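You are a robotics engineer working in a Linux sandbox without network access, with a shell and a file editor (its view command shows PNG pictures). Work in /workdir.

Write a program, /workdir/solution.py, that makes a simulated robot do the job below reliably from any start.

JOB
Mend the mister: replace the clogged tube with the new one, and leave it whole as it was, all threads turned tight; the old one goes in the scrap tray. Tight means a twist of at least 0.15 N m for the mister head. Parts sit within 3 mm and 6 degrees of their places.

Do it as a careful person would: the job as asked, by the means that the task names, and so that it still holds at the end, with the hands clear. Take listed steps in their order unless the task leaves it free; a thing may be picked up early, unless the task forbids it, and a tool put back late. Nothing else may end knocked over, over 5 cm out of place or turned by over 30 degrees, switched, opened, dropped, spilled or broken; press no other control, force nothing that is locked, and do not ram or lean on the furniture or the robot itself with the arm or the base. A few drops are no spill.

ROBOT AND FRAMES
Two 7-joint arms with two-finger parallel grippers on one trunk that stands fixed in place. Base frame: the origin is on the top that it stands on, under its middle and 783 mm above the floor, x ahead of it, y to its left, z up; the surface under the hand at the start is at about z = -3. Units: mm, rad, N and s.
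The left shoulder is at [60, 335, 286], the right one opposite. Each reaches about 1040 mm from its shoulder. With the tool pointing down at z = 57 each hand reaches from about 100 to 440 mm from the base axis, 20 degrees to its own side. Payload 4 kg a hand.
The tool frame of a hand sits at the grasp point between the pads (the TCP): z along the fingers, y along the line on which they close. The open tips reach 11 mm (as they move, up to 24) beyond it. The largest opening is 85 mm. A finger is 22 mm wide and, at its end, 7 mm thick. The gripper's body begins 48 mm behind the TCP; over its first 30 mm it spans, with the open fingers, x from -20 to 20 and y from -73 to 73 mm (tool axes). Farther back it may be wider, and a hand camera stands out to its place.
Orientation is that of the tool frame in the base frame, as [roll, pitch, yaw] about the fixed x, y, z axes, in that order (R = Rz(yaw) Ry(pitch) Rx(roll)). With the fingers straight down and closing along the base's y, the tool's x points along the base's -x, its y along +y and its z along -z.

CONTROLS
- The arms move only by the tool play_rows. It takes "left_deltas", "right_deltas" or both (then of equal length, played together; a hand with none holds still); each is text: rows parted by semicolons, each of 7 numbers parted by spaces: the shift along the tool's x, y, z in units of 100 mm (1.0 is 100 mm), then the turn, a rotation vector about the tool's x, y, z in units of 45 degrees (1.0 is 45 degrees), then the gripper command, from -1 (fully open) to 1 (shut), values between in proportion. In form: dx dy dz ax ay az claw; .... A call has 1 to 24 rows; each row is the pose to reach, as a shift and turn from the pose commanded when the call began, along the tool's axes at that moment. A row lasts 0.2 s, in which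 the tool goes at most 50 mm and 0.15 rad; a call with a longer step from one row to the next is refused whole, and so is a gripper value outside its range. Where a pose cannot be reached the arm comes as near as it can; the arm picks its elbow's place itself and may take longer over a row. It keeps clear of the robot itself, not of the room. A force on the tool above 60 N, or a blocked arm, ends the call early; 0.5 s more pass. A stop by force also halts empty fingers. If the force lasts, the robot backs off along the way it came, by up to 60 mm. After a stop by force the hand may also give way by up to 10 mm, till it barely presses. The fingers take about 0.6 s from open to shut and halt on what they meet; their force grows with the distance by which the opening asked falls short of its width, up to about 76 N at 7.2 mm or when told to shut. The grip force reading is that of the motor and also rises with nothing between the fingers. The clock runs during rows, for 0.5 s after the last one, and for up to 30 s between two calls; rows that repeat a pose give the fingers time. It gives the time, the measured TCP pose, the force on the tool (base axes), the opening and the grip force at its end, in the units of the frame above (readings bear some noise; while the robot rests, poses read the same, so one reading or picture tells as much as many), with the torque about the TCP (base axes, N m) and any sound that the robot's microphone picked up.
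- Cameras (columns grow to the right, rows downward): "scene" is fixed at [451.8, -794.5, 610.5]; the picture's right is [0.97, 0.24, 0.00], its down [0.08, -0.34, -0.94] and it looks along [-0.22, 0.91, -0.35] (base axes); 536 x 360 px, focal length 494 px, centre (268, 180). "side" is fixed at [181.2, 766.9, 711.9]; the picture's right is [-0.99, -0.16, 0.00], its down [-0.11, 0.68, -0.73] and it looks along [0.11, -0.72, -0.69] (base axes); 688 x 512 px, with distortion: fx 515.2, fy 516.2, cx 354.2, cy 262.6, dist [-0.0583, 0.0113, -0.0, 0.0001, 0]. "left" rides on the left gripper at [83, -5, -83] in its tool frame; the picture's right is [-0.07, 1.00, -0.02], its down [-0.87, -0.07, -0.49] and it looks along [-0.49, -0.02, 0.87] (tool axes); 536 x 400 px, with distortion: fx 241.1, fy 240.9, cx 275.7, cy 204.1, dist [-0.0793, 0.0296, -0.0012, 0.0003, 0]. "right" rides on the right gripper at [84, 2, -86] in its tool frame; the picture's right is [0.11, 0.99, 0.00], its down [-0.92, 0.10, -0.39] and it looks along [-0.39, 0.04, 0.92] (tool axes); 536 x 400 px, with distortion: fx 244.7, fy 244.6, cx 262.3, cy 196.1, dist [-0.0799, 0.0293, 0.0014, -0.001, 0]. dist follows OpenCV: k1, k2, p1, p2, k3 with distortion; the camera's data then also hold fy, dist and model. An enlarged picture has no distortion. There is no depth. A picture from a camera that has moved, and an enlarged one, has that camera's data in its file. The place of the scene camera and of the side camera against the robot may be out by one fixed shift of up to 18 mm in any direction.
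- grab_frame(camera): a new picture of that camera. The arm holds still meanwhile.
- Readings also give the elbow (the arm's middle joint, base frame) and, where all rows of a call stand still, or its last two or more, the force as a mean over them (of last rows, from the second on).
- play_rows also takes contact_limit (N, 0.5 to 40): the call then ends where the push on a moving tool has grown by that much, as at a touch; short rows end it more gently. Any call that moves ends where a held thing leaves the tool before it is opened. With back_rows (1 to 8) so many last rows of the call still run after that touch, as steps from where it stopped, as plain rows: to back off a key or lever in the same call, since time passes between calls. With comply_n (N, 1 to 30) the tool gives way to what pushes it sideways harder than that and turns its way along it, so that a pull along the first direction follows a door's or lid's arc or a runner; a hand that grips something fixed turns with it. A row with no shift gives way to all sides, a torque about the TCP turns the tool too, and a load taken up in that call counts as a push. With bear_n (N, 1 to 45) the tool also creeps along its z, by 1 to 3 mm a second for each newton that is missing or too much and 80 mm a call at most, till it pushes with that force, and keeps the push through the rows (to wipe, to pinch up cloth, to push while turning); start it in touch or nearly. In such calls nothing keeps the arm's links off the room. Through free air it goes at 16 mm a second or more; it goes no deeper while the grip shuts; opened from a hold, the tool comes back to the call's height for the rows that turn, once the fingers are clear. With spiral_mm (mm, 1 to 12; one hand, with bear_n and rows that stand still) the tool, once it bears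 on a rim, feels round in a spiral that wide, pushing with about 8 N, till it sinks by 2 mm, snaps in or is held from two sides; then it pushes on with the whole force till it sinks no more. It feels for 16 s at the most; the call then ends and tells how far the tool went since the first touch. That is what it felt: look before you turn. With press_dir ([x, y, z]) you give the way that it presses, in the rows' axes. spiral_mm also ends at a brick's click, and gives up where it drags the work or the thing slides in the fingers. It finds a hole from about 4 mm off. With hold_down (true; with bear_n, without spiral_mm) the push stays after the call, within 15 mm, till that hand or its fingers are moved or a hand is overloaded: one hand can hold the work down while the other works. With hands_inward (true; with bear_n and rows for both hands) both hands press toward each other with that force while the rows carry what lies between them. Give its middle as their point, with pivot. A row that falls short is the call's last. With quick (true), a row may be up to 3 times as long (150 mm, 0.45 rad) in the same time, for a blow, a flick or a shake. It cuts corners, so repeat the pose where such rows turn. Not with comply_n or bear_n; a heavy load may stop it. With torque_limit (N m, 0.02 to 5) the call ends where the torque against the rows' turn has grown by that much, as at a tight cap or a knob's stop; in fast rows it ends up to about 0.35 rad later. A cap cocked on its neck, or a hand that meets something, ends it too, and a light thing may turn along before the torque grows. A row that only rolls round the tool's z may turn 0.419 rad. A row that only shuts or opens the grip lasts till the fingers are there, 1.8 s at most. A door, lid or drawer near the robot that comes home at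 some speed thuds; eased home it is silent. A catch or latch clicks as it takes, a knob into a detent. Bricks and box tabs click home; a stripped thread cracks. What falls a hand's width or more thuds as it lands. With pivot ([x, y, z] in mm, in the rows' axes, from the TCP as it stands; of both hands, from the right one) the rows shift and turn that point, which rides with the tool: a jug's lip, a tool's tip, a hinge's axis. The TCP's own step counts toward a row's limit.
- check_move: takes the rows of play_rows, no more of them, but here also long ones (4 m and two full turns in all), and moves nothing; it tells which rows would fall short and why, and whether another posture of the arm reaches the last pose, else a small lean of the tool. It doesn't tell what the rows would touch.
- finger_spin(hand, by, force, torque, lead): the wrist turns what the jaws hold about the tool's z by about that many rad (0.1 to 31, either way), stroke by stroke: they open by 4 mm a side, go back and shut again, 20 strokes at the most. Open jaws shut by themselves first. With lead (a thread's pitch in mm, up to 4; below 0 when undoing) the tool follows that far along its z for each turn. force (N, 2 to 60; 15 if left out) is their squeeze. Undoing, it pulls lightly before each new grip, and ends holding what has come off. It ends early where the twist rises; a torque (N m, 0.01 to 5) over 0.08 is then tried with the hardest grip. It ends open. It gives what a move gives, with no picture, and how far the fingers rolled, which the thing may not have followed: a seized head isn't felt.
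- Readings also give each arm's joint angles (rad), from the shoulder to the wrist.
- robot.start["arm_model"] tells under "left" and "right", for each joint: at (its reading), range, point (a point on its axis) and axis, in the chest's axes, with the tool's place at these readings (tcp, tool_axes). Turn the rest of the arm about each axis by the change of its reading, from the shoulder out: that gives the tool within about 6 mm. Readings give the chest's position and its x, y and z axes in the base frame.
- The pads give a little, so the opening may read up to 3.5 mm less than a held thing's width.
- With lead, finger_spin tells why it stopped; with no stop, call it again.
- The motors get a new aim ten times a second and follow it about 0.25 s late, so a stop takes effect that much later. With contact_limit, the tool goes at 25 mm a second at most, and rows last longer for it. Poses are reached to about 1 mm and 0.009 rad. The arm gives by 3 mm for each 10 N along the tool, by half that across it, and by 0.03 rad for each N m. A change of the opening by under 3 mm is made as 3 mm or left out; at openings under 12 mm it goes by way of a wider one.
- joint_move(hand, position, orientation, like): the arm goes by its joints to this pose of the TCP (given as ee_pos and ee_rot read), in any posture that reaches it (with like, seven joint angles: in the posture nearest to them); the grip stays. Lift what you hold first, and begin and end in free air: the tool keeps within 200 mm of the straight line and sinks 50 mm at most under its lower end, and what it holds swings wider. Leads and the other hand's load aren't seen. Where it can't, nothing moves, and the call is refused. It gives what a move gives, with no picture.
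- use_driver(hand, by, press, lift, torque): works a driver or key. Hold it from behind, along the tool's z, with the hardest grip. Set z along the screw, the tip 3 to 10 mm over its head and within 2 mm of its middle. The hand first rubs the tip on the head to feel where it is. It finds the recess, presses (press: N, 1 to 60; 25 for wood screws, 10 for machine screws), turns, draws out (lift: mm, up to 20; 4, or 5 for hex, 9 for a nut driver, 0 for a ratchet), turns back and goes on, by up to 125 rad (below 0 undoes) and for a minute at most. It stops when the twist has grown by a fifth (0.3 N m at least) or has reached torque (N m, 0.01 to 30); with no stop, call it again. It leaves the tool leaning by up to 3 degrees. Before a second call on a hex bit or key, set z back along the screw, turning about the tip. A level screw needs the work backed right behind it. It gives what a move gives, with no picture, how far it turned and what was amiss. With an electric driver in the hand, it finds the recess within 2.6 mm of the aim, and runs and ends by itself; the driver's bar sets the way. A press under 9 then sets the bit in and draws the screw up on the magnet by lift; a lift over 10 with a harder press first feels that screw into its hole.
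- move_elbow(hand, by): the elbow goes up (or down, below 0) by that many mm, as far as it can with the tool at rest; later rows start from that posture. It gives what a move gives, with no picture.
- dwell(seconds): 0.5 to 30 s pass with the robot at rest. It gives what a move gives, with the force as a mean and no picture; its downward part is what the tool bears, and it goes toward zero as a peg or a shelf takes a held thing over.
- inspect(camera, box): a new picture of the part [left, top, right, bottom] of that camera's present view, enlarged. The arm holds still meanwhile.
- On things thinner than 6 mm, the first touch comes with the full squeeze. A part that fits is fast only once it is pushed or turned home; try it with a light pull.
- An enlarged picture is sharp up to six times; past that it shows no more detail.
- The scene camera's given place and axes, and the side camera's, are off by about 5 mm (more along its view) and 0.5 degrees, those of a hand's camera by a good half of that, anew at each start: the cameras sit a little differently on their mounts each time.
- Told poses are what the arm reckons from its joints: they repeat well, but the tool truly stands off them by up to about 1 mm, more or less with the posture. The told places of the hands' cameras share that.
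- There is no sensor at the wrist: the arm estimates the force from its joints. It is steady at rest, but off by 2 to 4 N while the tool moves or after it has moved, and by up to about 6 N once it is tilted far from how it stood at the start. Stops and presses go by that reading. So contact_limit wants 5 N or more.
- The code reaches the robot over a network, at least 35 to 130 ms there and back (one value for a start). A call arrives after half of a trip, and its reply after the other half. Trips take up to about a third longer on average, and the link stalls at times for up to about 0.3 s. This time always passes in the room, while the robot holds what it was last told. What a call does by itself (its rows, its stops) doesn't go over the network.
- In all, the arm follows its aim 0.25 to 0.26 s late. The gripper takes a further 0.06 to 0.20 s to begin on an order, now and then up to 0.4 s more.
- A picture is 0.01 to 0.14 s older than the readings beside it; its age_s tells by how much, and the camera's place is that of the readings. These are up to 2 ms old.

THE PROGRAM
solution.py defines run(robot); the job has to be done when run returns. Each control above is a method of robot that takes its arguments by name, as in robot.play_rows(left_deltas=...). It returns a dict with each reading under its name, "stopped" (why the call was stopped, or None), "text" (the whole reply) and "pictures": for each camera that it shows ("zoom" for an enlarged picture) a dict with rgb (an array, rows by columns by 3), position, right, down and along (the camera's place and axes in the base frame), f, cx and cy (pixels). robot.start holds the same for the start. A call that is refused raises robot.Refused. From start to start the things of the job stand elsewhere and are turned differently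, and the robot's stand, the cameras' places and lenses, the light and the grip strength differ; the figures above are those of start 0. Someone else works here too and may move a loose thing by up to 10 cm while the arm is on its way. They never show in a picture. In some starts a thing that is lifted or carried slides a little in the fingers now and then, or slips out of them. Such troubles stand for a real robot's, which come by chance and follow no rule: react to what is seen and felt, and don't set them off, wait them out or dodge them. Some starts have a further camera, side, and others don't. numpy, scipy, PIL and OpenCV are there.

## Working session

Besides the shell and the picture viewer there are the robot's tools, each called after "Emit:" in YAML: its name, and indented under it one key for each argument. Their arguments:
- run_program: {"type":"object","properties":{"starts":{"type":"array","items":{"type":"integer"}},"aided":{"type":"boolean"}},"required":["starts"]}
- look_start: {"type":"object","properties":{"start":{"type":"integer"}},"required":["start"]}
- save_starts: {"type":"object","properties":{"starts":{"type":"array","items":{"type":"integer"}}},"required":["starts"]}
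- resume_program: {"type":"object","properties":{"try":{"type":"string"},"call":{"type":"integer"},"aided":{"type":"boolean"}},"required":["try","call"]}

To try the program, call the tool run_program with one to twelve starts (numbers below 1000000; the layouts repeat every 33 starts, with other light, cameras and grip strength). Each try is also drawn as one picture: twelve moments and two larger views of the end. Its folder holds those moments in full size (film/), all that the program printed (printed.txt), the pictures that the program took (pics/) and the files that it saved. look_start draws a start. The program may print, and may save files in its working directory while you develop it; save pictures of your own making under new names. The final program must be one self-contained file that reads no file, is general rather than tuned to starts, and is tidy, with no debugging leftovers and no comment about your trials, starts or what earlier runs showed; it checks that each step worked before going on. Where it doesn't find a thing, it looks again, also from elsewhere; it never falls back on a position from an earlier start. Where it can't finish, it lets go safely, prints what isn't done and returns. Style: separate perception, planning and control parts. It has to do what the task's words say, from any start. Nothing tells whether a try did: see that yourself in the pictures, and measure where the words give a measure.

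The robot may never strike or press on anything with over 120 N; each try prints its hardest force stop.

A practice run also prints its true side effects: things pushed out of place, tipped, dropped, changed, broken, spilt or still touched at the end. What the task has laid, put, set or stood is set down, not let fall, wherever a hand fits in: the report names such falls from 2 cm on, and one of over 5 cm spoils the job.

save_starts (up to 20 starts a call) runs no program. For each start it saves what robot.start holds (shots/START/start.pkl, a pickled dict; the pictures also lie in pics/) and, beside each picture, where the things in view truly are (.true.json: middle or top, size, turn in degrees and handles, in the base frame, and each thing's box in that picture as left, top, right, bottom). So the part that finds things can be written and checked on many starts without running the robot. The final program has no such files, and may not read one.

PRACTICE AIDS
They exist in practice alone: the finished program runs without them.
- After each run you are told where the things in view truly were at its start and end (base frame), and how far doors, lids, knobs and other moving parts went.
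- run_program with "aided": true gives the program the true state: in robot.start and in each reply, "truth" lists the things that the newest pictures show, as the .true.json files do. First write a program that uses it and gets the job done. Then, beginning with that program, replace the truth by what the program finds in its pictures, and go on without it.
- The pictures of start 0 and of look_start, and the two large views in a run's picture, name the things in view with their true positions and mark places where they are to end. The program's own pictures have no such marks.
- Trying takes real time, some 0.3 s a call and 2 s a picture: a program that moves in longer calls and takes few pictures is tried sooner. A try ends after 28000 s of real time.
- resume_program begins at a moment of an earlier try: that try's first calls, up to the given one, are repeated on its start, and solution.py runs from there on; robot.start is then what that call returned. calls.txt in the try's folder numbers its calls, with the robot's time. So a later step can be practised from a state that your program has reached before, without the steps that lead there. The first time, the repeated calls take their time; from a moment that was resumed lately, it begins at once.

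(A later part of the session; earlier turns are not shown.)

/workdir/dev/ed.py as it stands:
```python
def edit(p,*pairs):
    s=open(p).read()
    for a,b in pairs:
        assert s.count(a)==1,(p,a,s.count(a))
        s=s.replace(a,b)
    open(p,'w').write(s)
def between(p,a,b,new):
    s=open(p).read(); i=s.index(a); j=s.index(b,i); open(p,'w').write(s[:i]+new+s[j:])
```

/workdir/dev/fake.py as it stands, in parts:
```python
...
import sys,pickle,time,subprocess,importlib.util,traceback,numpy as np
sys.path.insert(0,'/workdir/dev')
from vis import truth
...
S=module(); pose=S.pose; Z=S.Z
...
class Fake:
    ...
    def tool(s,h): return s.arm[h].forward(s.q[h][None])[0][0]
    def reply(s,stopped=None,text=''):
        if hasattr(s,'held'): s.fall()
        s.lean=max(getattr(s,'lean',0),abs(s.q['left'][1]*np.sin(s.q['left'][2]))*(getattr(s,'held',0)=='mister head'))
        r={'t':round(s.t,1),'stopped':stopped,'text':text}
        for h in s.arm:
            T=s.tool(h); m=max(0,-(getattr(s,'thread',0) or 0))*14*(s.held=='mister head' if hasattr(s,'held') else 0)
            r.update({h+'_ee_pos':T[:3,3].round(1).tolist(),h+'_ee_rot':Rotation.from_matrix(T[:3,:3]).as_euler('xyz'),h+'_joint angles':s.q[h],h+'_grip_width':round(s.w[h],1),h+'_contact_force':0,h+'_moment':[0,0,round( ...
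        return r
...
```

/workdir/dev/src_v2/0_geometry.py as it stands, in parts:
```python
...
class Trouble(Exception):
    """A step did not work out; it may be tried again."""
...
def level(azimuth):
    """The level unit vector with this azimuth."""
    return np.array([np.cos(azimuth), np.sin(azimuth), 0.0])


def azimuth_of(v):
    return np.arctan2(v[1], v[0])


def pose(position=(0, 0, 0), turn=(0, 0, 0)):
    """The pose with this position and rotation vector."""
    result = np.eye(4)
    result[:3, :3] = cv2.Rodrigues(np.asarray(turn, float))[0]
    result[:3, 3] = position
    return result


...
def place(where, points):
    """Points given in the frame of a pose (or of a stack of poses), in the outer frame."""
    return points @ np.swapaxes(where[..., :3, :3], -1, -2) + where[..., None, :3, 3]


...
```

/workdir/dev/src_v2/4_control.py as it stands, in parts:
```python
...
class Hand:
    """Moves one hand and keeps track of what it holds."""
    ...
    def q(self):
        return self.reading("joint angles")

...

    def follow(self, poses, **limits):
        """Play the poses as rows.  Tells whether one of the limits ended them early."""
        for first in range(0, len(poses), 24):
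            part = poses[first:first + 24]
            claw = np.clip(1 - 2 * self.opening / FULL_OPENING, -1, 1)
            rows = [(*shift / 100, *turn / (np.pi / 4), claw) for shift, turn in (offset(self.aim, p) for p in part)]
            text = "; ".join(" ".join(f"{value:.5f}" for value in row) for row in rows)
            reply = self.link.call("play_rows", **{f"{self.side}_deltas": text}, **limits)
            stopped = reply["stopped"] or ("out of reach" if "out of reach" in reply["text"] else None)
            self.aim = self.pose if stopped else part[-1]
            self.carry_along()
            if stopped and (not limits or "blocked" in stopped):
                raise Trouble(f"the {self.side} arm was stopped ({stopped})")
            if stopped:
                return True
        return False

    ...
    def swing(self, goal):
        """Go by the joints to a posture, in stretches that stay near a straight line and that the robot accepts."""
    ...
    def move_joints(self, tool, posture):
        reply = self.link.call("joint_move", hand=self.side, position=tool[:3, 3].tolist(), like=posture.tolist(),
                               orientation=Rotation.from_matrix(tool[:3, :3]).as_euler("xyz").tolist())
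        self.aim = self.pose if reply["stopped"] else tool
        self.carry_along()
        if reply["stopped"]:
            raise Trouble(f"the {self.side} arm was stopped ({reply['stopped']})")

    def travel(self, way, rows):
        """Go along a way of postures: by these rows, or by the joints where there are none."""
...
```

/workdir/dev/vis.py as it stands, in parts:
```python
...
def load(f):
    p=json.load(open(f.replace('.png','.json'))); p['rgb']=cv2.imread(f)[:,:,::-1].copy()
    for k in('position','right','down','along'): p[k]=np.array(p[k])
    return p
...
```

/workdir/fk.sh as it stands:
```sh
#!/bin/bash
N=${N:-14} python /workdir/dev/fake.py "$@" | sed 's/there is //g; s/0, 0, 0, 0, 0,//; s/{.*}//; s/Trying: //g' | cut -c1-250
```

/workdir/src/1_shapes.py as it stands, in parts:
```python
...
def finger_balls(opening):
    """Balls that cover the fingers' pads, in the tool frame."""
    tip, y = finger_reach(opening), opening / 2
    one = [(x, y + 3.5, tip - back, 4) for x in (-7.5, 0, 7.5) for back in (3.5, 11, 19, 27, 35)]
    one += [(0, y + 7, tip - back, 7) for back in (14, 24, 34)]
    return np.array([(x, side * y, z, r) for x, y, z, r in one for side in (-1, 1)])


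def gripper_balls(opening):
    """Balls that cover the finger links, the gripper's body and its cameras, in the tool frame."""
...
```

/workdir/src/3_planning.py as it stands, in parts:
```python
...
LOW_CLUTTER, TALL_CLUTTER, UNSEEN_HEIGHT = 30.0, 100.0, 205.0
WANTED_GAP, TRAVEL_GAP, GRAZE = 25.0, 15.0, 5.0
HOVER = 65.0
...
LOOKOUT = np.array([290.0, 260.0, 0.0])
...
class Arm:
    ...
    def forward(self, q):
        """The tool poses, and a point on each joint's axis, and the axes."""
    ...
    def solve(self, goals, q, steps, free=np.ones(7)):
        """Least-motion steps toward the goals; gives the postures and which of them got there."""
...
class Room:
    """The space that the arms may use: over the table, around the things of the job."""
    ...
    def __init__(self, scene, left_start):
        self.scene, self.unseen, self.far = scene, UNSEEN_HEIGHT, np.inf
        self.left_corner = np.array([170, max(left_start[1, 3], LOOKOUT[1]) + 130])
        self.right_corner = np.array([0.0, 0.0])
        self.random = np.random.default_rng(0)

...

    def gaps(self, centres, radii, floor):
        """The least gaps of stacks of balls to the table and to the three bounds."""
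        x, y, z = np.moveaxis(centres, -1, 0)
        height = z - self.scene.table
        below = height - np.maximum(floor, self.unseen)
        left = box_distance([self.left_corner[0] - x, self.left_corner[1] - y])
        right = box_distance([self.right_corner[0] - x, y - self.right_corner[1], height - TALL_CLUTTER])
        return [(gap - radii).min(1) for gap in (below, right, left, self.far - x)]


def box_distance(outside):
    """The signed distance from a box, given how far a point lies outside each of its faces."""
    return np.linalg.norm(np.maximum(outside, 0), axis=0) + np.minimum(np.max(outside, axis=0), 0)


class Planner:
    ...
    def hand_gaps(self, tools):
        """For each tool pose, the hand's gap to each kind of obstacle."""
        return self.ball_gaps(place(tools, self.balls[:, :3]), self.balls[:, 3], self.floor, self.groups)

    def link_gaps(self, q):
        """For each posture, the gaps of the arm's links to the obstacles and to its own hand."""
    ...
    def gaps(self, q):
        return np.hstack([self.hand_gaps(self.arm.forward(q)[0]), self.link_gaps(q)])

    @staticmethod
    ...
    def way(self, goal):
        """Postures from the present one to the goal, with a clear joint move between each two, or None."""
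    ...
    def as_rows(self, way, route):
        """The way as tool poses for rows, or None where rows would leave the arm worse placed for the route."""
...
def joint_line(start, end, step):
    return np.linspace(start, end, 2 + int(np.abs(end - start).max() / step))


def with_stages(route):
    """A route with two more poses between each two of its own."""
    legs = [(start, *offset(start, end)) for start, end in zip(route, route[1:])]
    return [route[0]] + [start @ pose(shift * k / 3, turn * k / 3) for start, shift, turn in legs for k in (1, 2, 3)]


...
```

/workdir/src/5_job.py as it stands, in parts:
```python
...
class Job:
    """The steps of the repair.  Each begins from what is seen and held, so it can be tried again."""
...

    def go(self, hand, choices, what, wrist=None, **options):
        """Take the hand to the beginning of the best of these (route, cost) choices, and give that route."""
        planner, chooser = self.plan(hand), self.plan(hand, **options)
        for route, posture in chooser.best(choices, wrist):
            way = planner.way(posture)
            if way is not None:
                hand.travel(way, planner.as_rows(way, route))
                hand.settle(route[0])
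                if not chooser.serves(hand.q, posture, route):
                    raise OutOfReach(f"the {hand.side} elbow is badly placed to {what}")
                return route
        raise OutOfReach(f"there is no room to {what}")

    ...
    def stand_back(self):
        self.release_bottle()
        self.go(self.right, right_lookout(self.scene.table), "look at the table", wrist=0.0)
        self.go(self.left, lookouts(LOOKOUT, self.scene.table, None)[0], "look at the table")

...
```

```bash
cd /workdir && head -30 runs/034_start5031/log.txt | cut -c1-420; cat runs/034_start5031/printed.txt | cut -c1-200; sed -n 1,45p src/0_geometry.py
```

```text
1 t 5.2 joint move_joints<swing<swing<travel [] R [691.0, -60.8, 371.5] F [2.2, -0.4, 1.6] Mz -0.14 -0.04 w 85.2 q [0.5, 0.4, 0.1, 1.7, 0.9, 0.1, 0.8]  
2 t 10.2 joint move_joints<swing<swing<travel [] R [300.2, -40.4, 299.8] F [0.8, -0.1, -1.4] Mz 0.07 -0.02 w 85.2 q [0.0, 0.3, -0.0, 2.3, 1.9, -1.3, -0.6]  
3 t 11.0 play_ move<settle<go<stand_back [1] R [300.4, -40.3, 299.8] F [0.5, 0.1, -1.4] Mz 0.05 -0.01 w 85.2 q [0.0, 0.3, -0.0, 2.3, 1.9, -1.3, -0.6]  
4 t 14.2 joint move_joints<swing<travel<go [] L [304.5, 507.3, 321.5] F [-0.2, -0.9, -0.6] Mz -0.05 0.02 w 85.2 q [-1.1, 0.0, -0.5, 1.8, -0.0, 1.3, -1.3] stopped (left hand): the arm was blocked; the commanded pose is now the measured one ['the left wrist leant on something, up to 28 N', 'stops so far: 1', 'stopped (left hand): the arm was blocked; the commanded pose is now the measured one']
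5 t 15.1 play_ travel<go<stand_back<find_things [1] R [300.4, -40.2, 299.8] F [0.7, 0.1, -1.4] Mz 0.07 -0.07 w 85.2 q [0.0, 0.3, -0.0, 2.3, 1.9, -1.3, -0.6]  ['the left wrist leant on something, up to 7 N', 'stops so far: 1']
6 t 15.9 play_ move<settle<go<stand_back [1] R [300.4, -40.2, 299.9] F [0.5, -0.1, -1.3] Mz 0.03 -0.03 w 85.2 q [0.0, 0.3, -0.0, 2.3, 1.9, -1.3, -0.6]  ['the left wrist leant on something, up to 7 N', 'stops so far: 1']
7 t 17.4 joint move_joints<swing<travel<go [] L [303.1, 502.8, 321.0] F [0.7, 0.6, -1.0] Mz -0.03 0.14 w 85.2 q [-1.1, 0.0, -0.5, 1.8, -0.0, 1.3, -1.2] stopped (left hand): the arm was blocked (hand on something outside); the commanded pose is now the measured one ['the left wrist leant on something, up to 89 N', 'hardest press of base, trunk or arm so far: 74 N', 'stops so far: 2', 'stopped (left hand): the arm was 
8 t 18.3 play_ travel<go<stand_back<find_things [1] R [300.3, -40.1, 299.9] F [1.1, 0.1, -1.3] Mz 0.16 -0.04 w 85.2 q [0.0, 0.3, -0.0, 2.3, 1.9, -1.3, -0.6]  ['the left wrist leant on something, up to 7 N', 'hardest press of base, trunk or arm so far: 74 N', 'stops so far: 2']
9 t 19.1 play_ move<settle<go<stand_back [1] R [300.3, -40.1, 299.9] F [1.1, 0.3, -1.3] Mz 0.16 -0.04 w 85.2 q [0.0, 0.3, -0.0, 2.3, 1.9, -1.3, -0.6]  ['the left wrist leant on something, up to 7 N', 'hardest press of base, trunk or arm so far: 74 N', 'stops so far: 2']
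10 t 20.6 joint move_joints<swing<travel<go [] L [301.4, 506.1, 321.5] F [-1.6, 0.2, -0.3] Mz -0.09 0.11 w 85.2 q [-1.1, 0.0, -0.5, 1.8, -0.0, 1.3, -1.1] stopped (left hand): the arm was blocked (hand on something outside); the commanded pose is now the measured one ['the left wrist leant on something, up to 73 N', 'hardest press of base, trunk or arm so far: 74 N', 'stops so far: 3', 'stopped (left hand): the arm wa
11 t 21.5 play_ travel<go<stand_back<find_things [1] R [300.3, -40.1, 299.9] F [0.8, -0.1, -1.1] Mz 0.11 -0.12 w 85.2 q [0.0, 0.3, -0.0, 2.3, 1.9, -1.3, -0.6]  ['the left wrist leant on something, up to 11 N', 'hardest press of base, trunk or arm so far: 74 N', 'stops so far: 3']
12 t 22.3 play_ move<settle<go<stand_back [1] R [300.3, -40.2, 299.9] F [0.9, 0.1, -0.8] Mz 0.13 -0.13 w 85.2 q [0.0, 0.3, -0.0, 2.3, 1.9, -1.3, -0.6]  ['the left wrist leant on something, up to 11 N', 'hardest press of base, trunk or arm so far: 74 N', 'stops so far: 3']
13 t 23.7 joint move_joints<swing<travel<go [] L [300.1, 507.7, 322.0] F [0.6, -1.5, -1.3] Mz -0.09 0.23 w 85.2 q [-1.1, 0.0, -0.5, 1.8, 0.0, 1.3, -1.0] stopped (left hand): the arm was blocked (hand on something outside); the commanded pose is now the measured one ['the left wrist leant on something, up to 78 N', 'hardest press of base, trunk or arm so far: 74 N', 'stops so far: 4', 'stopped (left hand): the arm was
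14 t 24.6 play_ travel<go<stand_back<find_things [1] R [300.3, -40.2, 299.9] F [1.0, 0.0, -1.1] Mz 0.17 0.03 w 85.2 q [0.0, 0.3, -0.0, 2.3, 1.9, -1.3, -0.6]  ['the left wrist leant on something, up to 14 N', 'hardest press of base, trunk or arm so far: 74 N', 'stops so far: 4']
15 t 25.4 play_ move<settle<go<stand_back [1] R [300.3, -40.2, 299.9] F [1.1, 0.2, -0.9] Mz 0.18 0.04 w 85.2 q [0.0, 0.3, -0.0, 2.3, 1.9, -1.3, -0.6]  ['the left wrist leant on something, up to 14 N', 'hardest press of base, trunk or arm so far: 74 N', 'stops so far: 4']
16 t 26.8 joint move_joints<swing<travel<go [] L [297.3, 510.4, 322.3] F [0.5, -0.4, -0.8] Mz -0.2 0.21 w 85.2 q [-1.1, 0.0, -0.4, 1.8, 0.0, 1.3, -1.0] stopped (left hand): the arm was blocked (hand on something outside); the commanded pose is now the measured one ['the left wrist leant on something, up to 78 N', 'hardest press of base, trunk or arm so far: 74 N', 'stops so far: 5', 'stopped (left hand): the arm was 
17 t 27.7 play_ travel<go<stand_back<find_things [1] R [300.4, -40.2, 299.9] F [1.2, 0.3, -0.7] Mz 0.21 -0.09 w 85.2 q [0.0, 0.3, -0.0, 2.3, 1.9, -1.3, -0.6]  ['the left wrist leant on something, up to 10 N', 'hardest press of base, trunk or arm so far: 74 N', 'stops so far: 5']
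18 t 28.5 play_ move<settle<go<stand_back [1] R [300.4, -40.2, 299.9] F [1.2, 0.5, -0.7] Mz 0.2 -0.1 w 85.2 q [0.0, 0.3, -0.0, 2.3, 1.9, -1.3, -0.6]  ['the left wrist leant on something, up to 7 N', 'hardest press of base, trunk or arm so far: 74 N', 'stops so far: 5']
19 t 30.7 joint move_joints<swing<travel<go [] L [283.3, 514.4, 323.9] F [0.2, -1.7, -0.6] Mz 0.03 0.38 w 85.2 q [-1.1, -0.0, -0.4, 1.8, 0.0, 1.4, -0.9] stopped (left hand): the arm was blocked (hand on something outside); the commanded pose is now the measured one ['the left wrist leant on something, up to 230 N', 'hardest press of base, trunk or arm so far: 179 N', 'stops so far: 6', 'stopped (left hand): the arm w
20 t 31.5 play_ travel<go<stand_back<give_up [1] R [300.4, -40.2, 299.8] F [2.2, 0.8, -1.1] Mz 0.37 0.03 w 85.2 q [0.0, 0.3, -0.0, 2.3, 1.9, -1.3, -0.6]  ['hardest press of base, trunk or arm so far: 179 N', 'stops so far: 6']
21 t 32.3 play_ move<settle<go<stand_back [1] R [300.4, -40.2, 299.8] F [2.2, 0.9, -1.0] Mz 0.35 0.02 w 85.2 q [0.0, 0.3, -0.0, 2.3, 1.9, -1.3, -0.6]  ['hardest press of base, trunk or arm so far: 179 N', 'stops so far: 6']
22 t 34.1 joint move_joints<swing<travel<go [] L [286.7, 525.6, 325.0] F [-2.0, 2.9, -0.1] Mz 0.04 0.51 w 85.2 q [-1.1, 0.0, -0.4, 1.8, 0.0, 1.4, -0.8] stopped (left hand): the force on the tool passed its limit at 63 N (the readings are from after the stop); the commanded pose is now the measured one ['the left wrist leant on something, up to 74 N', 'hardest press of base, trunk or arm so far: 179 N', 'stops so far:
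Trying to find the things: the left arm was stopped (stopped (left hand): the arm was blocked; the commanded pose is now the measured one).
Trying to find the things: the left arm was stopped (stopped (left hand): the arm was blocked (hand on something outside); the commanded pose is now the measured one).
Trying to find the things: the left arm was stopped (stopped (left hand): the arm was blocked (hand on something outside); the commanded pose is now the measured one).
Trying to find the things: the left arm was stopped (stopped (left hand): the arm was blocked (hand on something outside); the commanded pose is now the measured one).
Trying to find the things: the left arm was stopped (stopped (left hand): the arm was blocked (hand on something outside); the commanded pose is now the measured one).
Trying to find the things: the left arm was stopped (stopped (left hand): the arm was blocked (hand on something outside); the commanded pose is now the measured one).
The hands are not clear: the left arm was stopped (stopped (left hand): the force on the tool passed its limit at 63 N (the readings are from after the stop); the commanded pose is now the measured on
Not done: find the things; hold the bottle; take the head off; put the clogged tube in the scrap tray; put the new tube in; screw the head on tight; leave the mister standing.
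"""Mend the mister: swap its clogged dip tube for the new one.

The right hand holds the bottle from the side.  The left hand unscrews the
head and stands it on the table, lays the clogged tube in the scrap tray, puts
the new tube in the bottle and screws the head on until it is tight.

Parts: geometry, shapes, perception, planning, control, the job.
Units are mm, rad and N; a pose is a 4 x 4 matrix in the base frame.
"""
from functools import partial
from itertools import product

import cv2
import numpy as np
from scipy.sparse.csgraph import dijkstra
from scipy.spatial import ConvexHull
from scipy.spatial.distance import cdist
from scipy.spatial.transform import Rotation


class Trouble(Exception):
    """A step did not work out; it may be tried again."""


class OutOfReach(Trouble):
    """A hand or its camera can't get at something."""


class Refusal(Trouble):
    """The robot would not take a call."""


# ================================================================== geometry

X, Y, Z = np.eye(3)
TURN = 2 * np.pi


def unit(v):
    return v / np.maximum(np.linalg.norm(v, axis=-1, keepdims=True), 1e-9)


def level(azimuth):
    """The level unit vector with this azimuth."""
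    return np.array([np.cos(azimuth), np.sin(azimuth), 0.0])
```

```bash
cd /workdir && rm -rf dev/src_v3 && cp -r src dev/src_v3 && cat > /tmp/e.py <<'E'
import sys; sys.path.insert(0,'/workdir/dev')
from ed import edit
edit('src/0_geometry.py',
('''class Refusal(Trouble):''','''class Bump(Trouble):
    """An arm was stopped by something in its way."""


class Refusal(Trouble):'''))
edit('src/3_planning.py',
('''WANTED_GAP, TRAVEL_GAP, GRAZE = 25.0, 15.0, 5.0''','''WANTED_GAP, TRAVEL_GAP, GRAZE, BUMP_BERTH = 25.0, 15.0, 5.0, 60.0'''),
('''        self.scene, self.unseen, self.far = scene, UNSEEN_HEIGHT, np.inf
        self.left_corner = np.array([170, max(left_start[1, 3], LOOKOUT[1]) + 130])
        self.right_corner = np.array([0.0, 0.0])
''','''        """Until the things are found, the bound at the left gives way only as far as the left hand's start needs."""
        self.scene, self.unseen, self.far = scene, UNSEEN_HEIGHT, np.inf
        self.left_corner, self.right_corner = np.array([170, LOOKOUT[1] + 130]), np.zeros(2)
        lack = np.maximum(0, left_start[:2, 3] + (110, 130) - self.left_corner)
        self.left_corner[lack.argmin()] += lack.min()
        self.bumps = np.empty((0, 2))
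'''),
('''        return np.hstack([self.hand_gaps(self.arm.forward(q)[0]), self.link_gaps(q)])
''','''        """All gaps for travelling, with those to the places at which an arm has bumped into something."""
        tools = self.arm.forward(q)[0]
        return np.hstack([self.hand_gaps(tools), self.link_gaps(q), cdist(tools[:, :2, 3], self.room.bumps) - BUMP_BERTH])
'''),
('''def with_stages(route):''','''def last_passed(way, q):
    """The posture of a way that an arm has passed last, if it has got as far as q."""
    return way[np.argmin([cdist(joint_line(a, b, 0.02), [q]).min() for a, b in zip(way, way[1:])])]


def with_stages(route):'''))
edit('src/4_control.py',
('''raise Trouble(f"the {self.side} arm was stopped ({stopped})")''','''raise Bump(stopped)'''),
('''raise Trouble(f"the {self.side} arm was stopped ({reply['stopped']})")''','''raise Bump(reply["stopped"])'''))
edit('src/5_job.py',
('''    def go(self, hand, choices''','''    def travel(self, hand, way, rows):
        """Go along a way.  After a bump, go back, and keep off that place from then on."""
        try:
            hand.travel(way, rows)
        except Bump:
            self.room.bumps = np.vstack([self.room.bumps, hand.pose[:2, 3]])
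            hand.swing(last_passed(way, hand.q))
            raise

    def go(self, hand, choices'''),
('''hand.travel(way, planner.as_rows(way, route))''','''self.travel(hand, way, planner.as_rows(way, route))'''))
E
python /tmp/e.py && cat build.sh && grep -n "Bump" src/*.py; grep -h "stopped" runs/0{2,3}*/printed.txt | cut -c1-170 | sort | uniq -c | sort -rn | head
```

```text
#!/bin/bash
# build.sh stub|dev|final [extra files]
cd /workdir; m=$1; shift
case $m in
 stub) cat src/0_*.py src/1_*.py dev/stub.py src/3_*.py src/4_*.py src/5_*.py dev/log.py "$@";;
 dev) cat src/[0-9]_*.py dev/log.py dev/rec.py "$@";;
 final) cat src/[0-9]_*.py;;
esac > ${OUT:-solution.py}
src/0_geometry.py:29:class Bump(Trouble):
src/4_control.py:88:                raise Bump(stopped)
src/4_control.py:159:            raise Bump(reply["stopped"])
src/5_job.py:30:        except Bump:
      5 Trying to find the things: the left arm was stopped (stopped (left hand): the arm was blocked (hand on something outside); the commanded pose is now the measured one).
      2 Trying to screw the head on tight: the left arm was stopped (stopped in row 3 (left hand): the arm was blocked (upper arm on something outside); the commanded pose is now
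      1 Trying to screw the head on tight: the left arm was stopped (stopped in row 3 (left hand): the arm was blocked (forearm on something outside); the commanded pose is now t
      1 Trying to put the clogged tube in the scrap tray: the left arm was stopped (out of reach).
      1 Trying to find the things: the left arm was stopped (stopped (left hand): the arm was blocked; the commanded pose is now the measured one).
      1 The hands are not clear: the left arm was stopped (stopped (left hand): the force on the tool passed its limit at 63 N (the readings are from after the stop); the command
```

```bash
cd /workdir && cat runs/*/log.txt | grep -o "stopped[^;'\[]*" | sed 's/[0-9.]\+/N/g' | sort | uniq -c | sort -rn | head -20 | cut -c1-200
```

```text
   1006 stopped in row N (left hand): the force on the tool changed by as much as was asked
    204 stopped in row N (left hand): the torque grew by the amount asked
     70 stopped in row N (left hand): the arm was blocked (upper arm on something outside)
     58 stopped in row N (right hand): the force on the tool changed by as much as was asked
     44 stopped in row N (left hand): it sank and bears again, or is held from two sides
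     10 stopped (left hand): the arm was blocked (hand on something outside)
      4 stopped in row N (left hand): the held thing left the tool
      2 stopped in row N (left hand): the force on the tool passed its limit at N N (the readings are from after the stop)
      2 stopped in row N (left hand): the arm was blocked (forearm on something outside)
      2 stopped in row N (left hand): the arm was blocked
      2 stopped (left hand): the force on the tool passed its limit at N N (the readings are from after the stop)
      2 stopped (left hand): the arm was blocked
```

```bash
cd /workdir && cat > /tmp/e.py <<'E'
import sys; sys.path.insert(0,'/workdir/dev')
from ed import edit
edit('src/4_control.py',
('''raise Bump(stopped)''','''raise self.trouble(stopped)'''),
('''raise Bump(reply["stopped"])''','''raise self.trouble(reply["stopped"])'''),
('''    def follow(self, poses, **limits):''','''    def trouble(self, stopped):
        """What it means that a move was stopped for this reason."""
        kind = Bump if "blocked" in stopped or "force" in stopped else Trouble
        return kind(f"the {self.side} arm did not get through ({stopped})")

    def follow(self, poses, **limits):'''))
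E
python /tmp/e.py
cat > /tmp/t.py <<'E'
import sys; sys.path.insert(0,'/workdir/dev')
import os; os.makedirs('/tmp/fake/t',exist_ok=True); os.chdir('/tmp/fake/t')
from fake import *
np.set_printoptions(precision=2,suppress=True,linewidth=200)
for az,r,z in [(None,0,0),(69,340,400),(60,340,310),(50,340,310),(90,340,310),(110,340,330),(69,260,310),(80,420,310),(130,340,330)]:
    f=Fake(5031)
    if az:
        T=f.tool('left').copy(); T[:3,3]=(60+r*np.cos(np.radians(az)),335+r*np.sin(np.radians(az)),z)
        q=f.q['left'].copy(); q[0]-=np.radians(az-69); q[6]+=np.radians(az-69)
        f.q['left']=f.arm['left'].solve(T[None],q[None],20)[0][0]; f.aim['left']=f.tool('left'); f.start.update(f.reply())
    job=S.Job(f); job.scene.table=f.z
    old=S.Hand.travel
    def tr(h,way,rows,old=old):
        if h.side=='left':
            d=np.vstack([S.joint_line(a,b,.02) for a,b in zip(way,way[1:])]); T=h.arm.forward(d)[0]
            b=np.vstack([S.gripper_balls(85),S.finger_balls(85)]); c=S.place(T,b[:,:3])
            g=(S.box_distance([340-c[...,0],470-c[...,1]])-b[:,3]).min(1)
            print(az,r,z,job.room.left_corner,'rows' if rows is not None else 'joint',h.arm.forward(way)[0][:,:3,3].round().tolist(),'rack gap',g[0].round(),g.min().round())
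        old(h,way,rows)
    S.Hand.travel=tr
    try: job.stand_back()
    except S.Trouble as e: print(az,r,z,e)
    S.Hand.travel=old
E
python /tmp/t.py
```

```text
None 0 0 [289.3 390. ] rows [[179.0, 652.0, 310.0], [147.0, 354.0, 349.0], [230.0, 232.0, 330.0], [290.0, 260.0, 330.0]] rack gap 102.0 99.0
69 340 400 [291.8 390. ] joint [[182.0, 652.0, 400.0], [227.0, 328.0, 356.0], [230.0, 232.0, 339.0], [290.0, 260.0, 330.0]] rack gap 99.0 84.0
60 340 310 [340. 390.] joint [[230.0, 629.0, 310.0], [223.0, 567.0, 381.0], [207.0, 295.0, 377.0], [290.0, 260.0, 330.0]] rack gap 51.0 23.0
50 340 310 [388.5 390. ] joint [[279.0, 595.0, 310.0], [289.0, 370.0, 326.0], [290.0, 260.0, 330.0]] rack gap 3.0 -29.0
90 340 310 there is no room to look at the table
110 340 330 [170. 390.] joint [[-56.0, 654.0, 330.0], [21.0, 602.0, 377.0], [-63.0, 289.0, 505.0], [174.0, 212.0, 533.0], [265.0, 257.0, 451.0], [202.0, 239.0, 363.0], [286.0, 294.0, 383.0], [290.0, 260.0, 330.0]] rack gap 337.0 113.0
69 260 310 [263.2 390. ] rows [[153.0, 578.0, 310.0], [140.0, 330.0, 349.0], [263.0, 263.0, 380.0], [290.0, 260.0, 330.0]] rack gap 128.0 119.0
80 420 310 [242.9 390. ] joint [[133.0, 749.0, 310.0], [150.0, 542.0, 403.0], [0.0, 314.0, 504.0], [203.0, 239.0, 360.0], [291.0, 278.0, 384.0], [290.0, 260.0, 330.0]] rack gap 148.0 124.0
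130 340 330 [170. 390.] joint [[-159.0, 595.0, 330.0], [-64.0, 561.0, 376.0], [-9.0, 389.0, 379.0], [125.0, 213.0, 538.0], [180.0, 291.0, 401.0], [220.0, 198.0, 326.0], [290.0, 260.0, 330.0]] rack gap 440.0 141.0
```

```bash
cd /workdir && cat > /tmp/e.py <<'E'
import sys; sys.path.insert(0,'/workdir/dev')
from ed import edit
edit('src/3_planning.py',
('''np.array([170, LOOKOUT[1] + 130]), np.zeros(2)''','''LOOKOUT[:2] + (-20, 160), np.zeros(2)'''),
('''left_start[:2, 3] + (110, 130) - self''','''left_start[:2, 3] + (120, 130) - self'''))
E
python /tmp/e.py; python /tmp/t.py
```

```text
None 0 0 [299.3 420. ] joint [[179.0, 652.0, 310.0], [193.0, 443.0, 365.0], [207.0, 295.0, 377.0], [290.0, 260.0, 330.0]] rack gap 102.0 76.0
69 340 400 [301.8 420. ] joint [[182.0, 652.0, 400.0], [195.0, 444.0, 386.0], [207.0, 295.0, 377.0], [290.0, 260.0, 330.0]] rack gap 99.0 74.0
60 340 310 [350. 420.] joint [[230.0, 629.0, 310.0], [251.0, 370.0, 363.0], [290.0, 260.0, 330.0]] rack gap 51.0 27.0
50 340 310 [398.5 420. ] joint [[279.0, 595.0, 310.0], [289.0, 370.0, 326.0], [290.0, 260.0, 330.0]] rack gap 3.0 -29.0
90 340 310 [270. 420.] joint [[60.0, 675.0, 310.0], [107.0, 449.0, 365.0], [207.0, 295.0, 377.0], [290.0, 260.0, 330.0]] rack gap 221.0 92.0
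110 340 330 [270. 420.] joint [[-56.0, 654.0, 330.0], [24.0, 441.0, 369.0], [207.0, 295.0, 377.0], [290.0, 260.0, 330.0]] rack gap 337.0 92.0
69 260 310 [273.2 420. ] joint [[153.0, 578.0, 310.0], [173.0, 410.0, 371.0], [207.0, 295.0, 377.0], [290.0, 260.0, 330.0]] rack gap 128.0 92.0
80 420 310 [270. 420.] joint [[133.0, 749.0, 310.0], [132.0, 382.0, 348.0], [207.0, 295.0, 377.0], [290.0, 260.0, 330.0]] rack gap 148.0 92.0
130 340 330 [270. 420.] joint [[-159.0, 595.0, 330.0], [17.0, 541.0, 384.0], [194.0, 381.0, 462.0], [207.0, 295.0, 377.0], [290.0, 260.0, 330.0]] rack gap 440.0 92.0
```

```bash
cd /workdir && cat > dev/oldbound.py <<'E'


_init = Room.__init__
def _old(self, scene, left_start):
    _init(self, scene, left_start); self.left_corner = np.array([170., 782])
Room.__init__ = _old
def run(robot):
    job = Job(robot)
    for _ in range(4):
        try:
            job.stand_back(); break
        except Trouble as t: print(t)
E
./fk.sh "list(range(33))+[5031]"; ./build.sh dev dev/oldbound.py; cat dev/rec.py | head -40
```

```text
34 runs 0 with trouble 0 failed
t [360.  373.5 388.  401. ]; cpu [10. 13. 15. 18.]; swings [14. 20. 27. 30.]; drop [10.  17.5 24.  30. ]; lean [0.04  0.11  0.195 0.31 ]; Counter()

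# ===== look recorder (development)
import pickle, time
_TN = {'bottle': 'mister bottle'}
_call2 = Link.call
def _keeping(self, control, **a):
    r = _call2(self, control, **a)
    if control == 'grab_frame':
        if a['camera'] == 'left': self.pics, self.truth = {}, {}
        self.pics[a['camera']] = r['pictures'][a['camera']]
        self.truth.update({t['name']: t for t in r.get('truth') or []})
    return r
Link.call = _keeping
def _note(*a): print(*a, file=open('see.txt', 'a'))
def _wrap(name):
    inner = getattr(Eyes, name)
    def outer(self, arg):
        thing = getattr(arg, 'held', arg); fresh = self.readings is not self.link.readings
        t = time.process_time(); self.look()
        if fresh:
            self.count = getattr(self, 'count', 0) + 1; left, right = self.hands
            pickle.dump(dict(thing=thing.name, pics={c: dict(p, rgb=cv2.imencode('.png', p['rgb'])[1]) for c, p in self.link.pics.items()}, truth=self.link.truth,
                             readings={k: v for k, v in self.link.readings.items() if k not in ('pictures', 'truth')}, held=left.held and left.held.name, grasp=left.grasp, holding=bool(right.held),
                             belief={t.name: t.pose for t in self.scene.known()}, scale=self.scene.scale, tray=self.scene.tray.scale, table=self.scene.table,
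                             cal=[np.median(c, 0) for c in self.calibrations.values()]), open('look%03d.pkl' % self.count, 'wb'))
        self.notes = []; r = inner(self, arg)
        _note('L%d c%d' % (self.count, self.link.n), name[:5], thing.name, r, '%.0fs' % (time.process_time() - t), '|', ' | '.join(self.notes))
        return r
    setattr(Eyes, name, outer)
_wrap('locate'); _wrap('check_grasp')
_best, _believe = Eyes.best_of, Eyes.believe
def _best_of(self, thing, guesses):
    g = _best(self, thing, guesses)
    if guesses: self.notes.append('%s*%d %.2f/%d' % (thing.name.split()[-1] if 'tube' != thing.name[-4:] else thing.name[:3], len(guesses), g.evidence, g.seen))
    return g
def _believed(self, thing, guess):
    if thing.pose is not None: self.notes[-1] += ' d%.1f' % np.linalg.norm(guess.balls(guess.pose)[:, :3] - thing.balls(thing.pose)[:, :3], axis=1).max()
    else: self.notes[-1] += ' new'
    t = self.link.truth.get(_TN.get(thing.name, thing.name))
    if t:
```

Emit:
run_program:
  starts: [5031]
  aided: true

```text
start 5031: the program ran to its end; ended at 34 s after 15 calls; force stops 1, the hardest at 75 N; side effects: none; picture: runs/039_start5031/film.png
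truly, at the start (base frame, mm): mister bottle middle [280.0, 70.0, 58.0], turned -154.0 degrees; new tube middle [292.0, 201.0, 69.0], turned 23.0 degrees; mister head middle [268.0, 76.0, 138.0], turned -26.0 degrees; scrap top [212.0, 307.0, 0.0], turned -88.0 degrees; lint roller middle [407.0, 606.0, 141.0], turned -75.0 degrees; tube holder middle [292.0, 201.0, 37.0], turned -110.0 degrees; white napkin middle [543.0, 152.0, -4.0], its own corners [[368.0, 345.0, -4.0], [356.0, -2.0, -4.0], [699.0, -27.0, -3.0], [711.0, 320.0, -3.0]], 100% lying open; iron rest middle [262.0, -151.0, 8.0], turned -89.0 degrees
truly, at the end (base frame, mm): mister bottle middle [280.0, 70.0, 58.0], turned -154.0 degrees; new tube middle [292.0, 201.0, 69.0], turned 23.0 degrees; mister head middle [268.0, 76.0, 138.0], turned -26.0 degrees; scrap top [212.0, 307.0, 0.0], turned -88.0 degrees; tube holder middle [292.0, 201.0, 37.0], turned -110.0 degrees; iron rest middle [262.0, -151.0, 8.0], turned -89.0 degrees; scrap tray middle [212.0, 307.0, 12.0], turned -88.0 degrees; lint roller middle [407.0, 606.0, 141.0], turned -75.0 degrees; white napkin middle [543.0, 152.0, -4.0], its own corners [[368.0, 345.0, -4.0], [356.0, -2.0, -4.0], [699.0, -27.0, -3.0], [711.0, 320.0, -3.0]], 100% lying open; cream shawl middle [525.0, -348.0, 81.0], its own corners [[418.0, -182.0, 78.0], [388.0, -490.0, 79.0], [393.0, -488.0, 85.0], [423.0, -185.0, 84.0]], 28% lying open
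the left arm did not get through (stopped (left hand): the arm was blocked; the commanded pose is now the measured one)
the left arm did not get through (stopped (left hand): the force on the tool passed its limit at 75 N (the readings are from after the stop); the commanded pose is now the measured one)
```

```bash
cd /workdir && sed -n 4,20p runs/039_start5031/log.txt | sed 's/the commanded pose is now the measured one//g' | cut -c1-380
```

```text
4 t 15.2 joint move_joints<swing<travel<travel [] L [290.0, 505.4, 320.4] F [0.2, -0.8, -0.3] Mz 0.08 0.12 w 85.2 q [-1.1, -0.0, -0.5, 1.8, -0.0, 1.3, -1.2] stopped (left hand): the arm was blocked;  ['the left wrist leant on something, up to 37 N', 'hardest press of base, trunk or arm so far: 35 N', 'stops so far: 1', 'stopped (left hand): the arm was blocked; ']
5 t 18.2 joint move_joints<swing<travel<go [] L [179.3, 652.1, 310.3] F [0.4, -1.3, -0.1] Mz -0.05 0.08 w 85.2 q [-1.5, 0.1, -0.3, 1.7, 0.0, 1.3, -2.0]  ['hardest press of base, trunk or arm so far: 35 N', 'stops so far: 1']
6 t 19.0 play_ travel<travel<go<stand_back [1] R [300.1, -39.6, 299.9] F [1.4, -0.2, -1.0] Mz 0.13 -0.05 w 85.2 q [0.0, 0.3, -0.0, 2.3, 1.9, -1.3, -0.6]  ['hardest press of base, trunk or arm so far: 35 N', 'stops so far: 1']
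7 t 19.8 play_ move<settle<go<stand_back [1] R [300.1, -39.6, 299.8] F [1.4, -0.2, -1.0] Mz 0.11 -0.05 w 85.2 q [0.0, 0.3, -0.0, 2.3, 1.9, -1.3, -0.6]  ['hardest press of base, trunk or arm so far: 35 N', 'stops so far: 1']
8 t 22.1 joint move_joints<swing<travel<travel [] L [358.5, 579.5, 317.0] F [0.7, -4.0, 3.5] Mz 0.09 0.16 w 85.2 q [-1.2, 0.1, -0.3, 1.7, -0.3, 1.2, -1.5] stopped (left hand): the force on the tool passed its limit at 75 N (the readings are from after the stop);  ['hardest press of base, trunk or arm so far: 35 N', 'stops so far: 2, the hardest at 75 N', 'stopped (left hand): t
9 t 23.9 joint move_joints<swing<travel<go [] L [179.6, 651.2, 310.2] F [1.0, -0.7, -1.4] Mz 0.03 0.11 w 85.2 q [-1.4, 0.1, -0.3, 1.7, 0.0, 1.3, -2.0]  ['hardest press of base, trunk or arm so far: 35 N', 'stops so far: 2, the hardest at 75 N']
10 t 24.7 play_ travel<travel<go<stand_back [1] R [300.1, -39.8, 300.1] F [1.4, -0.6, -1.5] Mz 0.14 0.02 w 85.2 q [0.0, 0.3, -0.0, 2.3, 1.9, -1.3, -0.6]  ['hardest press of base, trunk or arm so far: 35 N', 'stops so far: 2, the hardest at 75 N']
11 t 25.5 play_ move<settle<go<stand_back [1] R [300.1, -39.8, 300.0] F [1.3, -0.8, -1.8] Mz 0.13 0.05 w 85.2 q [0.0, 0.3, -0.0, 2.3, 1.9, -1.3, -0.6]  ['hardest press of base, trunk or arm so far: 35 N', 'stops so far: 2, the hardest at 75 N']
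12 t 28.0 joint move_joints<swing<travel<travel [] L [209.3, 487.9, 422.6] F [-0.4, -0.5, -0.9] Mz 0.01 0.13 w 85.2 q [-1.1, -0.1, -0.1, 1.6, -0.1, 1.8, -1.5]  ['hardest press of base, trunk or arm so far: 35 N', 'stops so far: 2, the hardest at 75 N']
13 t 31.6 joint move_joints<swing<travel<travel [] L [227.5, 267.9, 405.4] F [0.4, 0.5, -1.4] Mz -0.06 0.13 w 85.2 q [-0.3, -0.3, -0.4, 1.8, -0.1, 1.7, -0.5]  ['hardest press of base, trunk or arm so far: 35 N', 'stops so far: 2, the hardest at 75 N']
14 t 33.4 joint move_joints<swing<travel<travel [] L [290.2, 260.1, 329.4] F [0.1, 0.5, -0.9] Mz 0.0 0.13 w 85.2 q [-0.1, -0.2, -0.3, 1.9, -0.1, 1.4, -0.2]  ['hardest press of base, trunk or arm so far: 35 N', 'stops so far: 2, the hardest at 75 N']
15 t 34.2 play_ move<settle<go<stand_back [1] L [290.2, 259.9, 329.9] F [-0.5, 0.1, -0.7] Mz -0.02 0.12 w 85.2 q [-0.1, -0.2, -0.3, 1.9, -0.1, 1.4, -0.2]  ['hardest press of base, trunk or arm so far: 35 N', 'stops so far: 2, the hardest at 75 N']
```

```bash
cd /workdir && cat > /tmp/e.py <<'E'
import sys; sys.path.insert(0,'/workdir/dev')
from ed import edit
edit('src/3_planning.py',
('''WANTED_GAP, TRAVEL_GAP, GRAZE, BUMP_BERTH = 25.0, 15.0, 5.0, 60.0''','''WANTED_GAP, TRAVEL_GAP, GRAZE = 25.0, 15.0, 5.0
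BUMP_RADIUS, BUMP_BERTH = 180.0, 60.0'''),
('''self.room.bumps) - BUMP_BERTH])''','''self.room.bumps) - BUMP_RADIUS])'''),
('''    def gaps(self, centres, radii, floor):''','''    def note_bump(self, position, shoulder):
        """Keep travelling tools off this position, and off the space that lies beyond it from the shoulder."""
        centre = position + (BUMP_RADIUS - BUMP_BERTH) * level(azimuth_of(position - shoulder))
        self.bumps = np.vstack([self.bumps, centre[:2]])

    def gaps(self, centres, radii, floor):'''))
edit('src/5_job.py',
('''self.room.bumps = np.vstack([self.room.bumps, hand.pose[:2, 3]])''','''self.room.note_bump(hand.pose[:3, 3], hand.arm.shoulder)'''))
E
python /tmp/e.py; ./build.sh dev dev/oldbound.py
```

```text
(no output)
```

Emit:
run_program:
  starts: [5031]
  aided: true

```text
start 5031: the program ran to its end; ended at 28 s after 10 calls; force stops 0; side effects: none; picture: runs/040_start5031/film.png
truly, at the start (base frame, mm): mister bottle middle [280.0, 70.0, 58.0], turned -154.0 degrees; new tube middle [292.0, 201.0, 69.0], turned 23.0 degrees; mister head middle [268.0, 76.0, 138.0], turned -26.0 degrees; scrap top [212.0, 307.0, 0.0], turned -88.0 degrees; lint roller middle [407.0, 606.0, 141.0], turned -75.0 degrees; tube holder middle [292.0, 201.0, 37.0], turned -110.0 degrees; white napkin middle [543.0, 152.0, -4.0], its own corners [[368.0, 345.0, -4.0], [356.0, -2.0, -4.0], [699.0, -27.0, -3.0], [711.0, 320.0, -3.0]], 100% lying open; iron rest middle [262.0, -151.0, 8.0], turned -89.0 degrees
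truly, at the end (base frame, mm): mister bottle middle [280.0, 70.0, 58.0], turned -154.0 degrees; new tube middle [292.0, 201.0, 69.0], turned 23.0 degrees; mister head middle [268.0, 76.0, 138.0], turned -26.0 degrees; scrap top [212.0, 307.0, 0.0], turned -88.0 degrees; tube holder middle [292.0, 201.0, 37.0], turned -110.0 degrees; iron rest middle [262.0, -151.0, 8.0], turned -89.0 degrees; scrap tray middle [212.0, 307.0, 12.0], turned -88.0 degrees; lint roller middle [407.0, 606.0, 141.0], turned -75.0 degrees; white napkin middle [543.0, 152.0, -4.0], its own corners [[368.0, 345.0, -4.0], [356.0, -2.0, -4.0], [699.0, -27.0, -3.0], [711.0, 320.0, -3.0]], 100% lying open; cream shawl middle [525.0, -348.0, 81.0], its own corners [[418.0, -182.0, 78.0], [388.0, -490.0, 79.0], [393.0, -488.0, 85.0], [423.0, -185.0, 84.0]], 28% lying open
the left arm did not get through (stopped (left hand): the arm was blocked (hand on something outside); the commanded pose is now the measured one)
```

```bash
cd /workdir && cat > /tmp/t2.py <<'E'
import sys; sys.path.insert(0,'/workdir/dev')
import os,glob; os.makedirs('/tmp/fake/t',exist_ok=True); os.chdir('/tmp/fake/t')
from fake import *
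from multiprocessing import Pool
np.set_printoptions(precision=2,suppress=True,linewidth=200)
old=S.Hand.travel
def one(n):
    try: f=Fake(n)
    except Exception as e: return None
    job=S.Job(f); job.scene.table=f.z; out={}
    if len(sys.argv)>1: job.room.far=float(sys.argv[1])
    def tr(h,way,rows):
        d=np.vstack([S.joint_line(a,b,.02) for a,b in zip(way,way[1:])]); T,P,_=h.arm.forward(d)
        b=np.vstack([S.gripper_balls(85),S.finger_balls(85)]); c=S.place(T,b[:,:3])
        out[h.side]=[len(way),(c[...,0]+b[:,3]).max(),(c[...,1]-b[:,3]).min(),(c[...,1]+b[:,3]).max(),(c[...,2]-b[:,3]).min(),(c[...,2]+b[:,3]).max()]
        old(h,way,rows)
    S.Hand.travel=tr
    try: job.stand_back()
    except S.Trouble as e: print(n,e); return None
    return [n]+out['right']+out['left']
ns=sorted(int(f.split('/')[-2]) for f in glob.glob('/workdir/shots/*/start.pkl'))
with Pool(2) as p: R=np.array([r for r in p.map(one,ns) if r])
print(len(R)); print(np.percentile(R,[0,10,50,90,100],axis=0).round()); print(R[np.argsort(-R[:,2])[:8]].round())
E
python /tmp/t2.py; python /tmp/t2.py 660
python - <<'E'
import json,glob,numpy as np
for n in list(range(33))+[5031]:
    T={}
    for f in glob.glob(f'/workdir/shots/{n}/pics/*.true.json'):
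        j=json.load(open(f)); j=j if isinstance(j,list) else j.get('things',j)
        for t in j: T[t['name']]=t
    c=sorted(((t.get('centre') or t.get('top'))[0],k) for k,t in T.items() if t.get('centre') or t.get('top'))
    print(n,[(round(a),b) for a,b in c[-2:]],end='; ')
E
```

```text
101
[[   0.    2.  671. -327.  -13.  245.  592.    2.  396.  108.  335.  278.  646.]
 [  10.    2.  680. -327.   32.  252.  603.    2.  396.  159.  368.  307.  656.]
 [ 142.    2.  707. -327.   92.  257.  666.    2.  399.  185.  438.  319.  705.]
 [6912.    2.  729. -327.  132.  263.  700.    2.  454.  186.  525.  323.  736.]
 [7242.    2.  773. -327.  147.  267.  724.    4.  538.  186.  727.  324.  748.]]
[[  15.    2.  773. -327.  114.  256.  677.    2.  396.  185.  440.  319.  668.]
 [  26.    2.  772. -327.   94.  255.  683.    2.  397.  185.  435.  318.  746.]
 [6714.    2.  760. -327.   63.  257.  682.    2.  396.  181.  398.  319.  708.]
 [ 106.    2.  757. -327.   42.  262.  696.    2.  404.  173.  380.  322.  690.]
 [ 345.    2.  757. -327.   57.  256.  678.    2.  396.  185.  424.  319.  733.]
 [6647.    2.  745. -327.    6.  263.  697.    2.  451.  167.  343.  314.  698.]
 [  37.    2.  743. -327.  147.  256.  716.    2.  457.  185.  584.  317.  692.]
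 [6614.    2.  741. -327.   -7.  263.  699.    2.  448.  131.  335.  278.  656.]]
101
[[   0.    4.  587. -327.  106.  260.  612.    2.  396.  108.  335.  278.  646.]
 [  10.    4.  599. -327.  126.  265.  619.    2.  396.  159.  368.  307.  656.]
 [ 142.    4.  615. -327.  152.  269.  666.    2.  399.  185.  438.  319.  705.]
 [6912.    4.  632. -327.  160.  275.  700.    2.  454.  186.  525.  323.  736.]
 [7242.    4.  645. -327.  296.  286.  724.    4.  538.  186.  727.  324.  748.]]
[[ 106.    4.  645. -327.  146.  269.  696.    2.  404.  173.  380.  322.  690.]
 [  31.    4.  634. -327.  152.  260.  643.    2.  401.  185.  515.  316.  736.]
 [6647.    4.  634. -327.  143.  270.  697.    2.  451.  167.  343.  314.  698.]
 [  43.    4.  634. -327.  132.  270.  618.    2.  413.  185.  491.  322.  723.]
 [  48.    4.  634. -327.  132.  275.  619.    2.  396.  185.  418.  315.  663.]
 [   9.    4.  634. -327.  128.  272.  615.    2.  396.  185.  443.  314.  667.]
 [  10.    4.  633. -327.  137.  269.  618.    2.  414.  185.  491.  322.  728.]
 [ 180.    4.  633. -327.  127.  274.  619.    2.  396.  185.  429.  319.  734.]]
0 [(600, 'white napkin'), (756, 'lid')]; 1 [(633, 'laundry detergent'), (633, 'lid')]; 2 [(604, 'striped towel'), (611, 'cream shawl')]; 3 [(623, 'maroon wrap'), (643, 'cream shawl')]; 4 [(569, 'cream shawl'), (572, 'navy towel')]; 5 [(589, 'cream shawl'), (593, 'navy towel')]; 6 [(612, 'cream shawl'), (616, 'navy towel')]; 7 [(567, 'white napkin'), (701, 'laundry detergent')]; 8 [(529, 'white napkin'), (626, 'laundry detergent')]; 9 [(669, 'laundry detergent'), (669, 'lid')]; 10 [(583, 'lid'), (604, 'cream shawl')]; 11 [(538, 'laundry detergent'), (573, 'cream shawl')]; 12 [(346, 'tube holder'), (352, 'mister head')]; 13 [(347, 'tube holder'), (575, 'white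 napkin')]; 14 [(380, 'tube holder'), (573, 'white napkin')]; 15 [(634, 'laundry detergent'), (634, 'lid')]; 16 [(595, 'laundry detergent'), (595, 'lid')]; 17 [(535, 'lint roller'), (584, 'white napkin')]; 18 [(594, 'peg basket'), (630, 'laundry detergent')]; 19 [(573, 'navy towel'), (605, 'laundry detergent')]; 20 [(675, 'laundry detergent'), (675, 'lid')]; 21 [(546, 'lid'), (626, 'cream shawl')]; 22 [(558, 'cream shawl'), (562, 'navy towel')]; 23 [(563, 'cream shawl'), (621, 'laundry detergent')]; 24 [(435, 'lint roller'), (515, 'white napkin')]; 25 [(664, 'laundry detergent'), (664, 'lid')]; 26 [(552, 'white napkin'), (622, 'cream shawl')]; 27 [(539, 'white napkin'), (554, 'cream shawl')]; 28 [(530, 'lid'), (643, 'cream shawl')]; 29 [(411, 'lint roller'), (558, 'white napkin')]; 30 [(642, 'peg basket'), (668, 'laundry detergent')]; 31 [(553, 'lint roller'), (584, 'white napkin')]; 32 [(535, 'white napkin'), (538, 'laundry detergent')]; 5031 [(407, 'lint roller'), (543, 'white napkin')]; 
```

```bash
cd /workdir && cat > /tmp/top.py <<'E'
import pickle,numpy as np,cv2,sys
def top(n,c):
    d=pickle.load(open(f'/workdir/shots/{n}/start.pkl','rb')); p=d['pictures'][c]
    xs,ys=np.arange(1000,-200,-5.),np.arange(600,-600,-5.)
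    P=np.stack(np.broadcast_arrays(xs[:,None],ys[None],-3.),-1)-p['position']
    z=P@np.array(p['along']); u=P@np.array(p['right'])/z*p['f']+p['cx']; v=P@np.array(p['down'])/z*p['f']+p['cy']
    im=cv2.remap(np.ascontiguousarray(p['rgb'][...,::-1]),u.astype('f4'),v.astype('f4'),cv2.INTER_LINEAR)
    for x in (0,700,800): cv2.line(im,(0,(1000-x)//5),(240,(1000-x)//5),(0,0,255),1)
    cv2.putText(im,f'{n}{c}',(2,235),0,.45,(0,255,255)); return im
ns=[24,8,32,27,26,15,5031,106,0,29]
cv2.imwrite('/tmp/top.png',np.vstack([np.hstack([top(n,c) for n in ns[k:k+5]]) for k in (0,5) for c in('scene','side')]))
E
python /tmp/top.py
```

```text
(no output)
```

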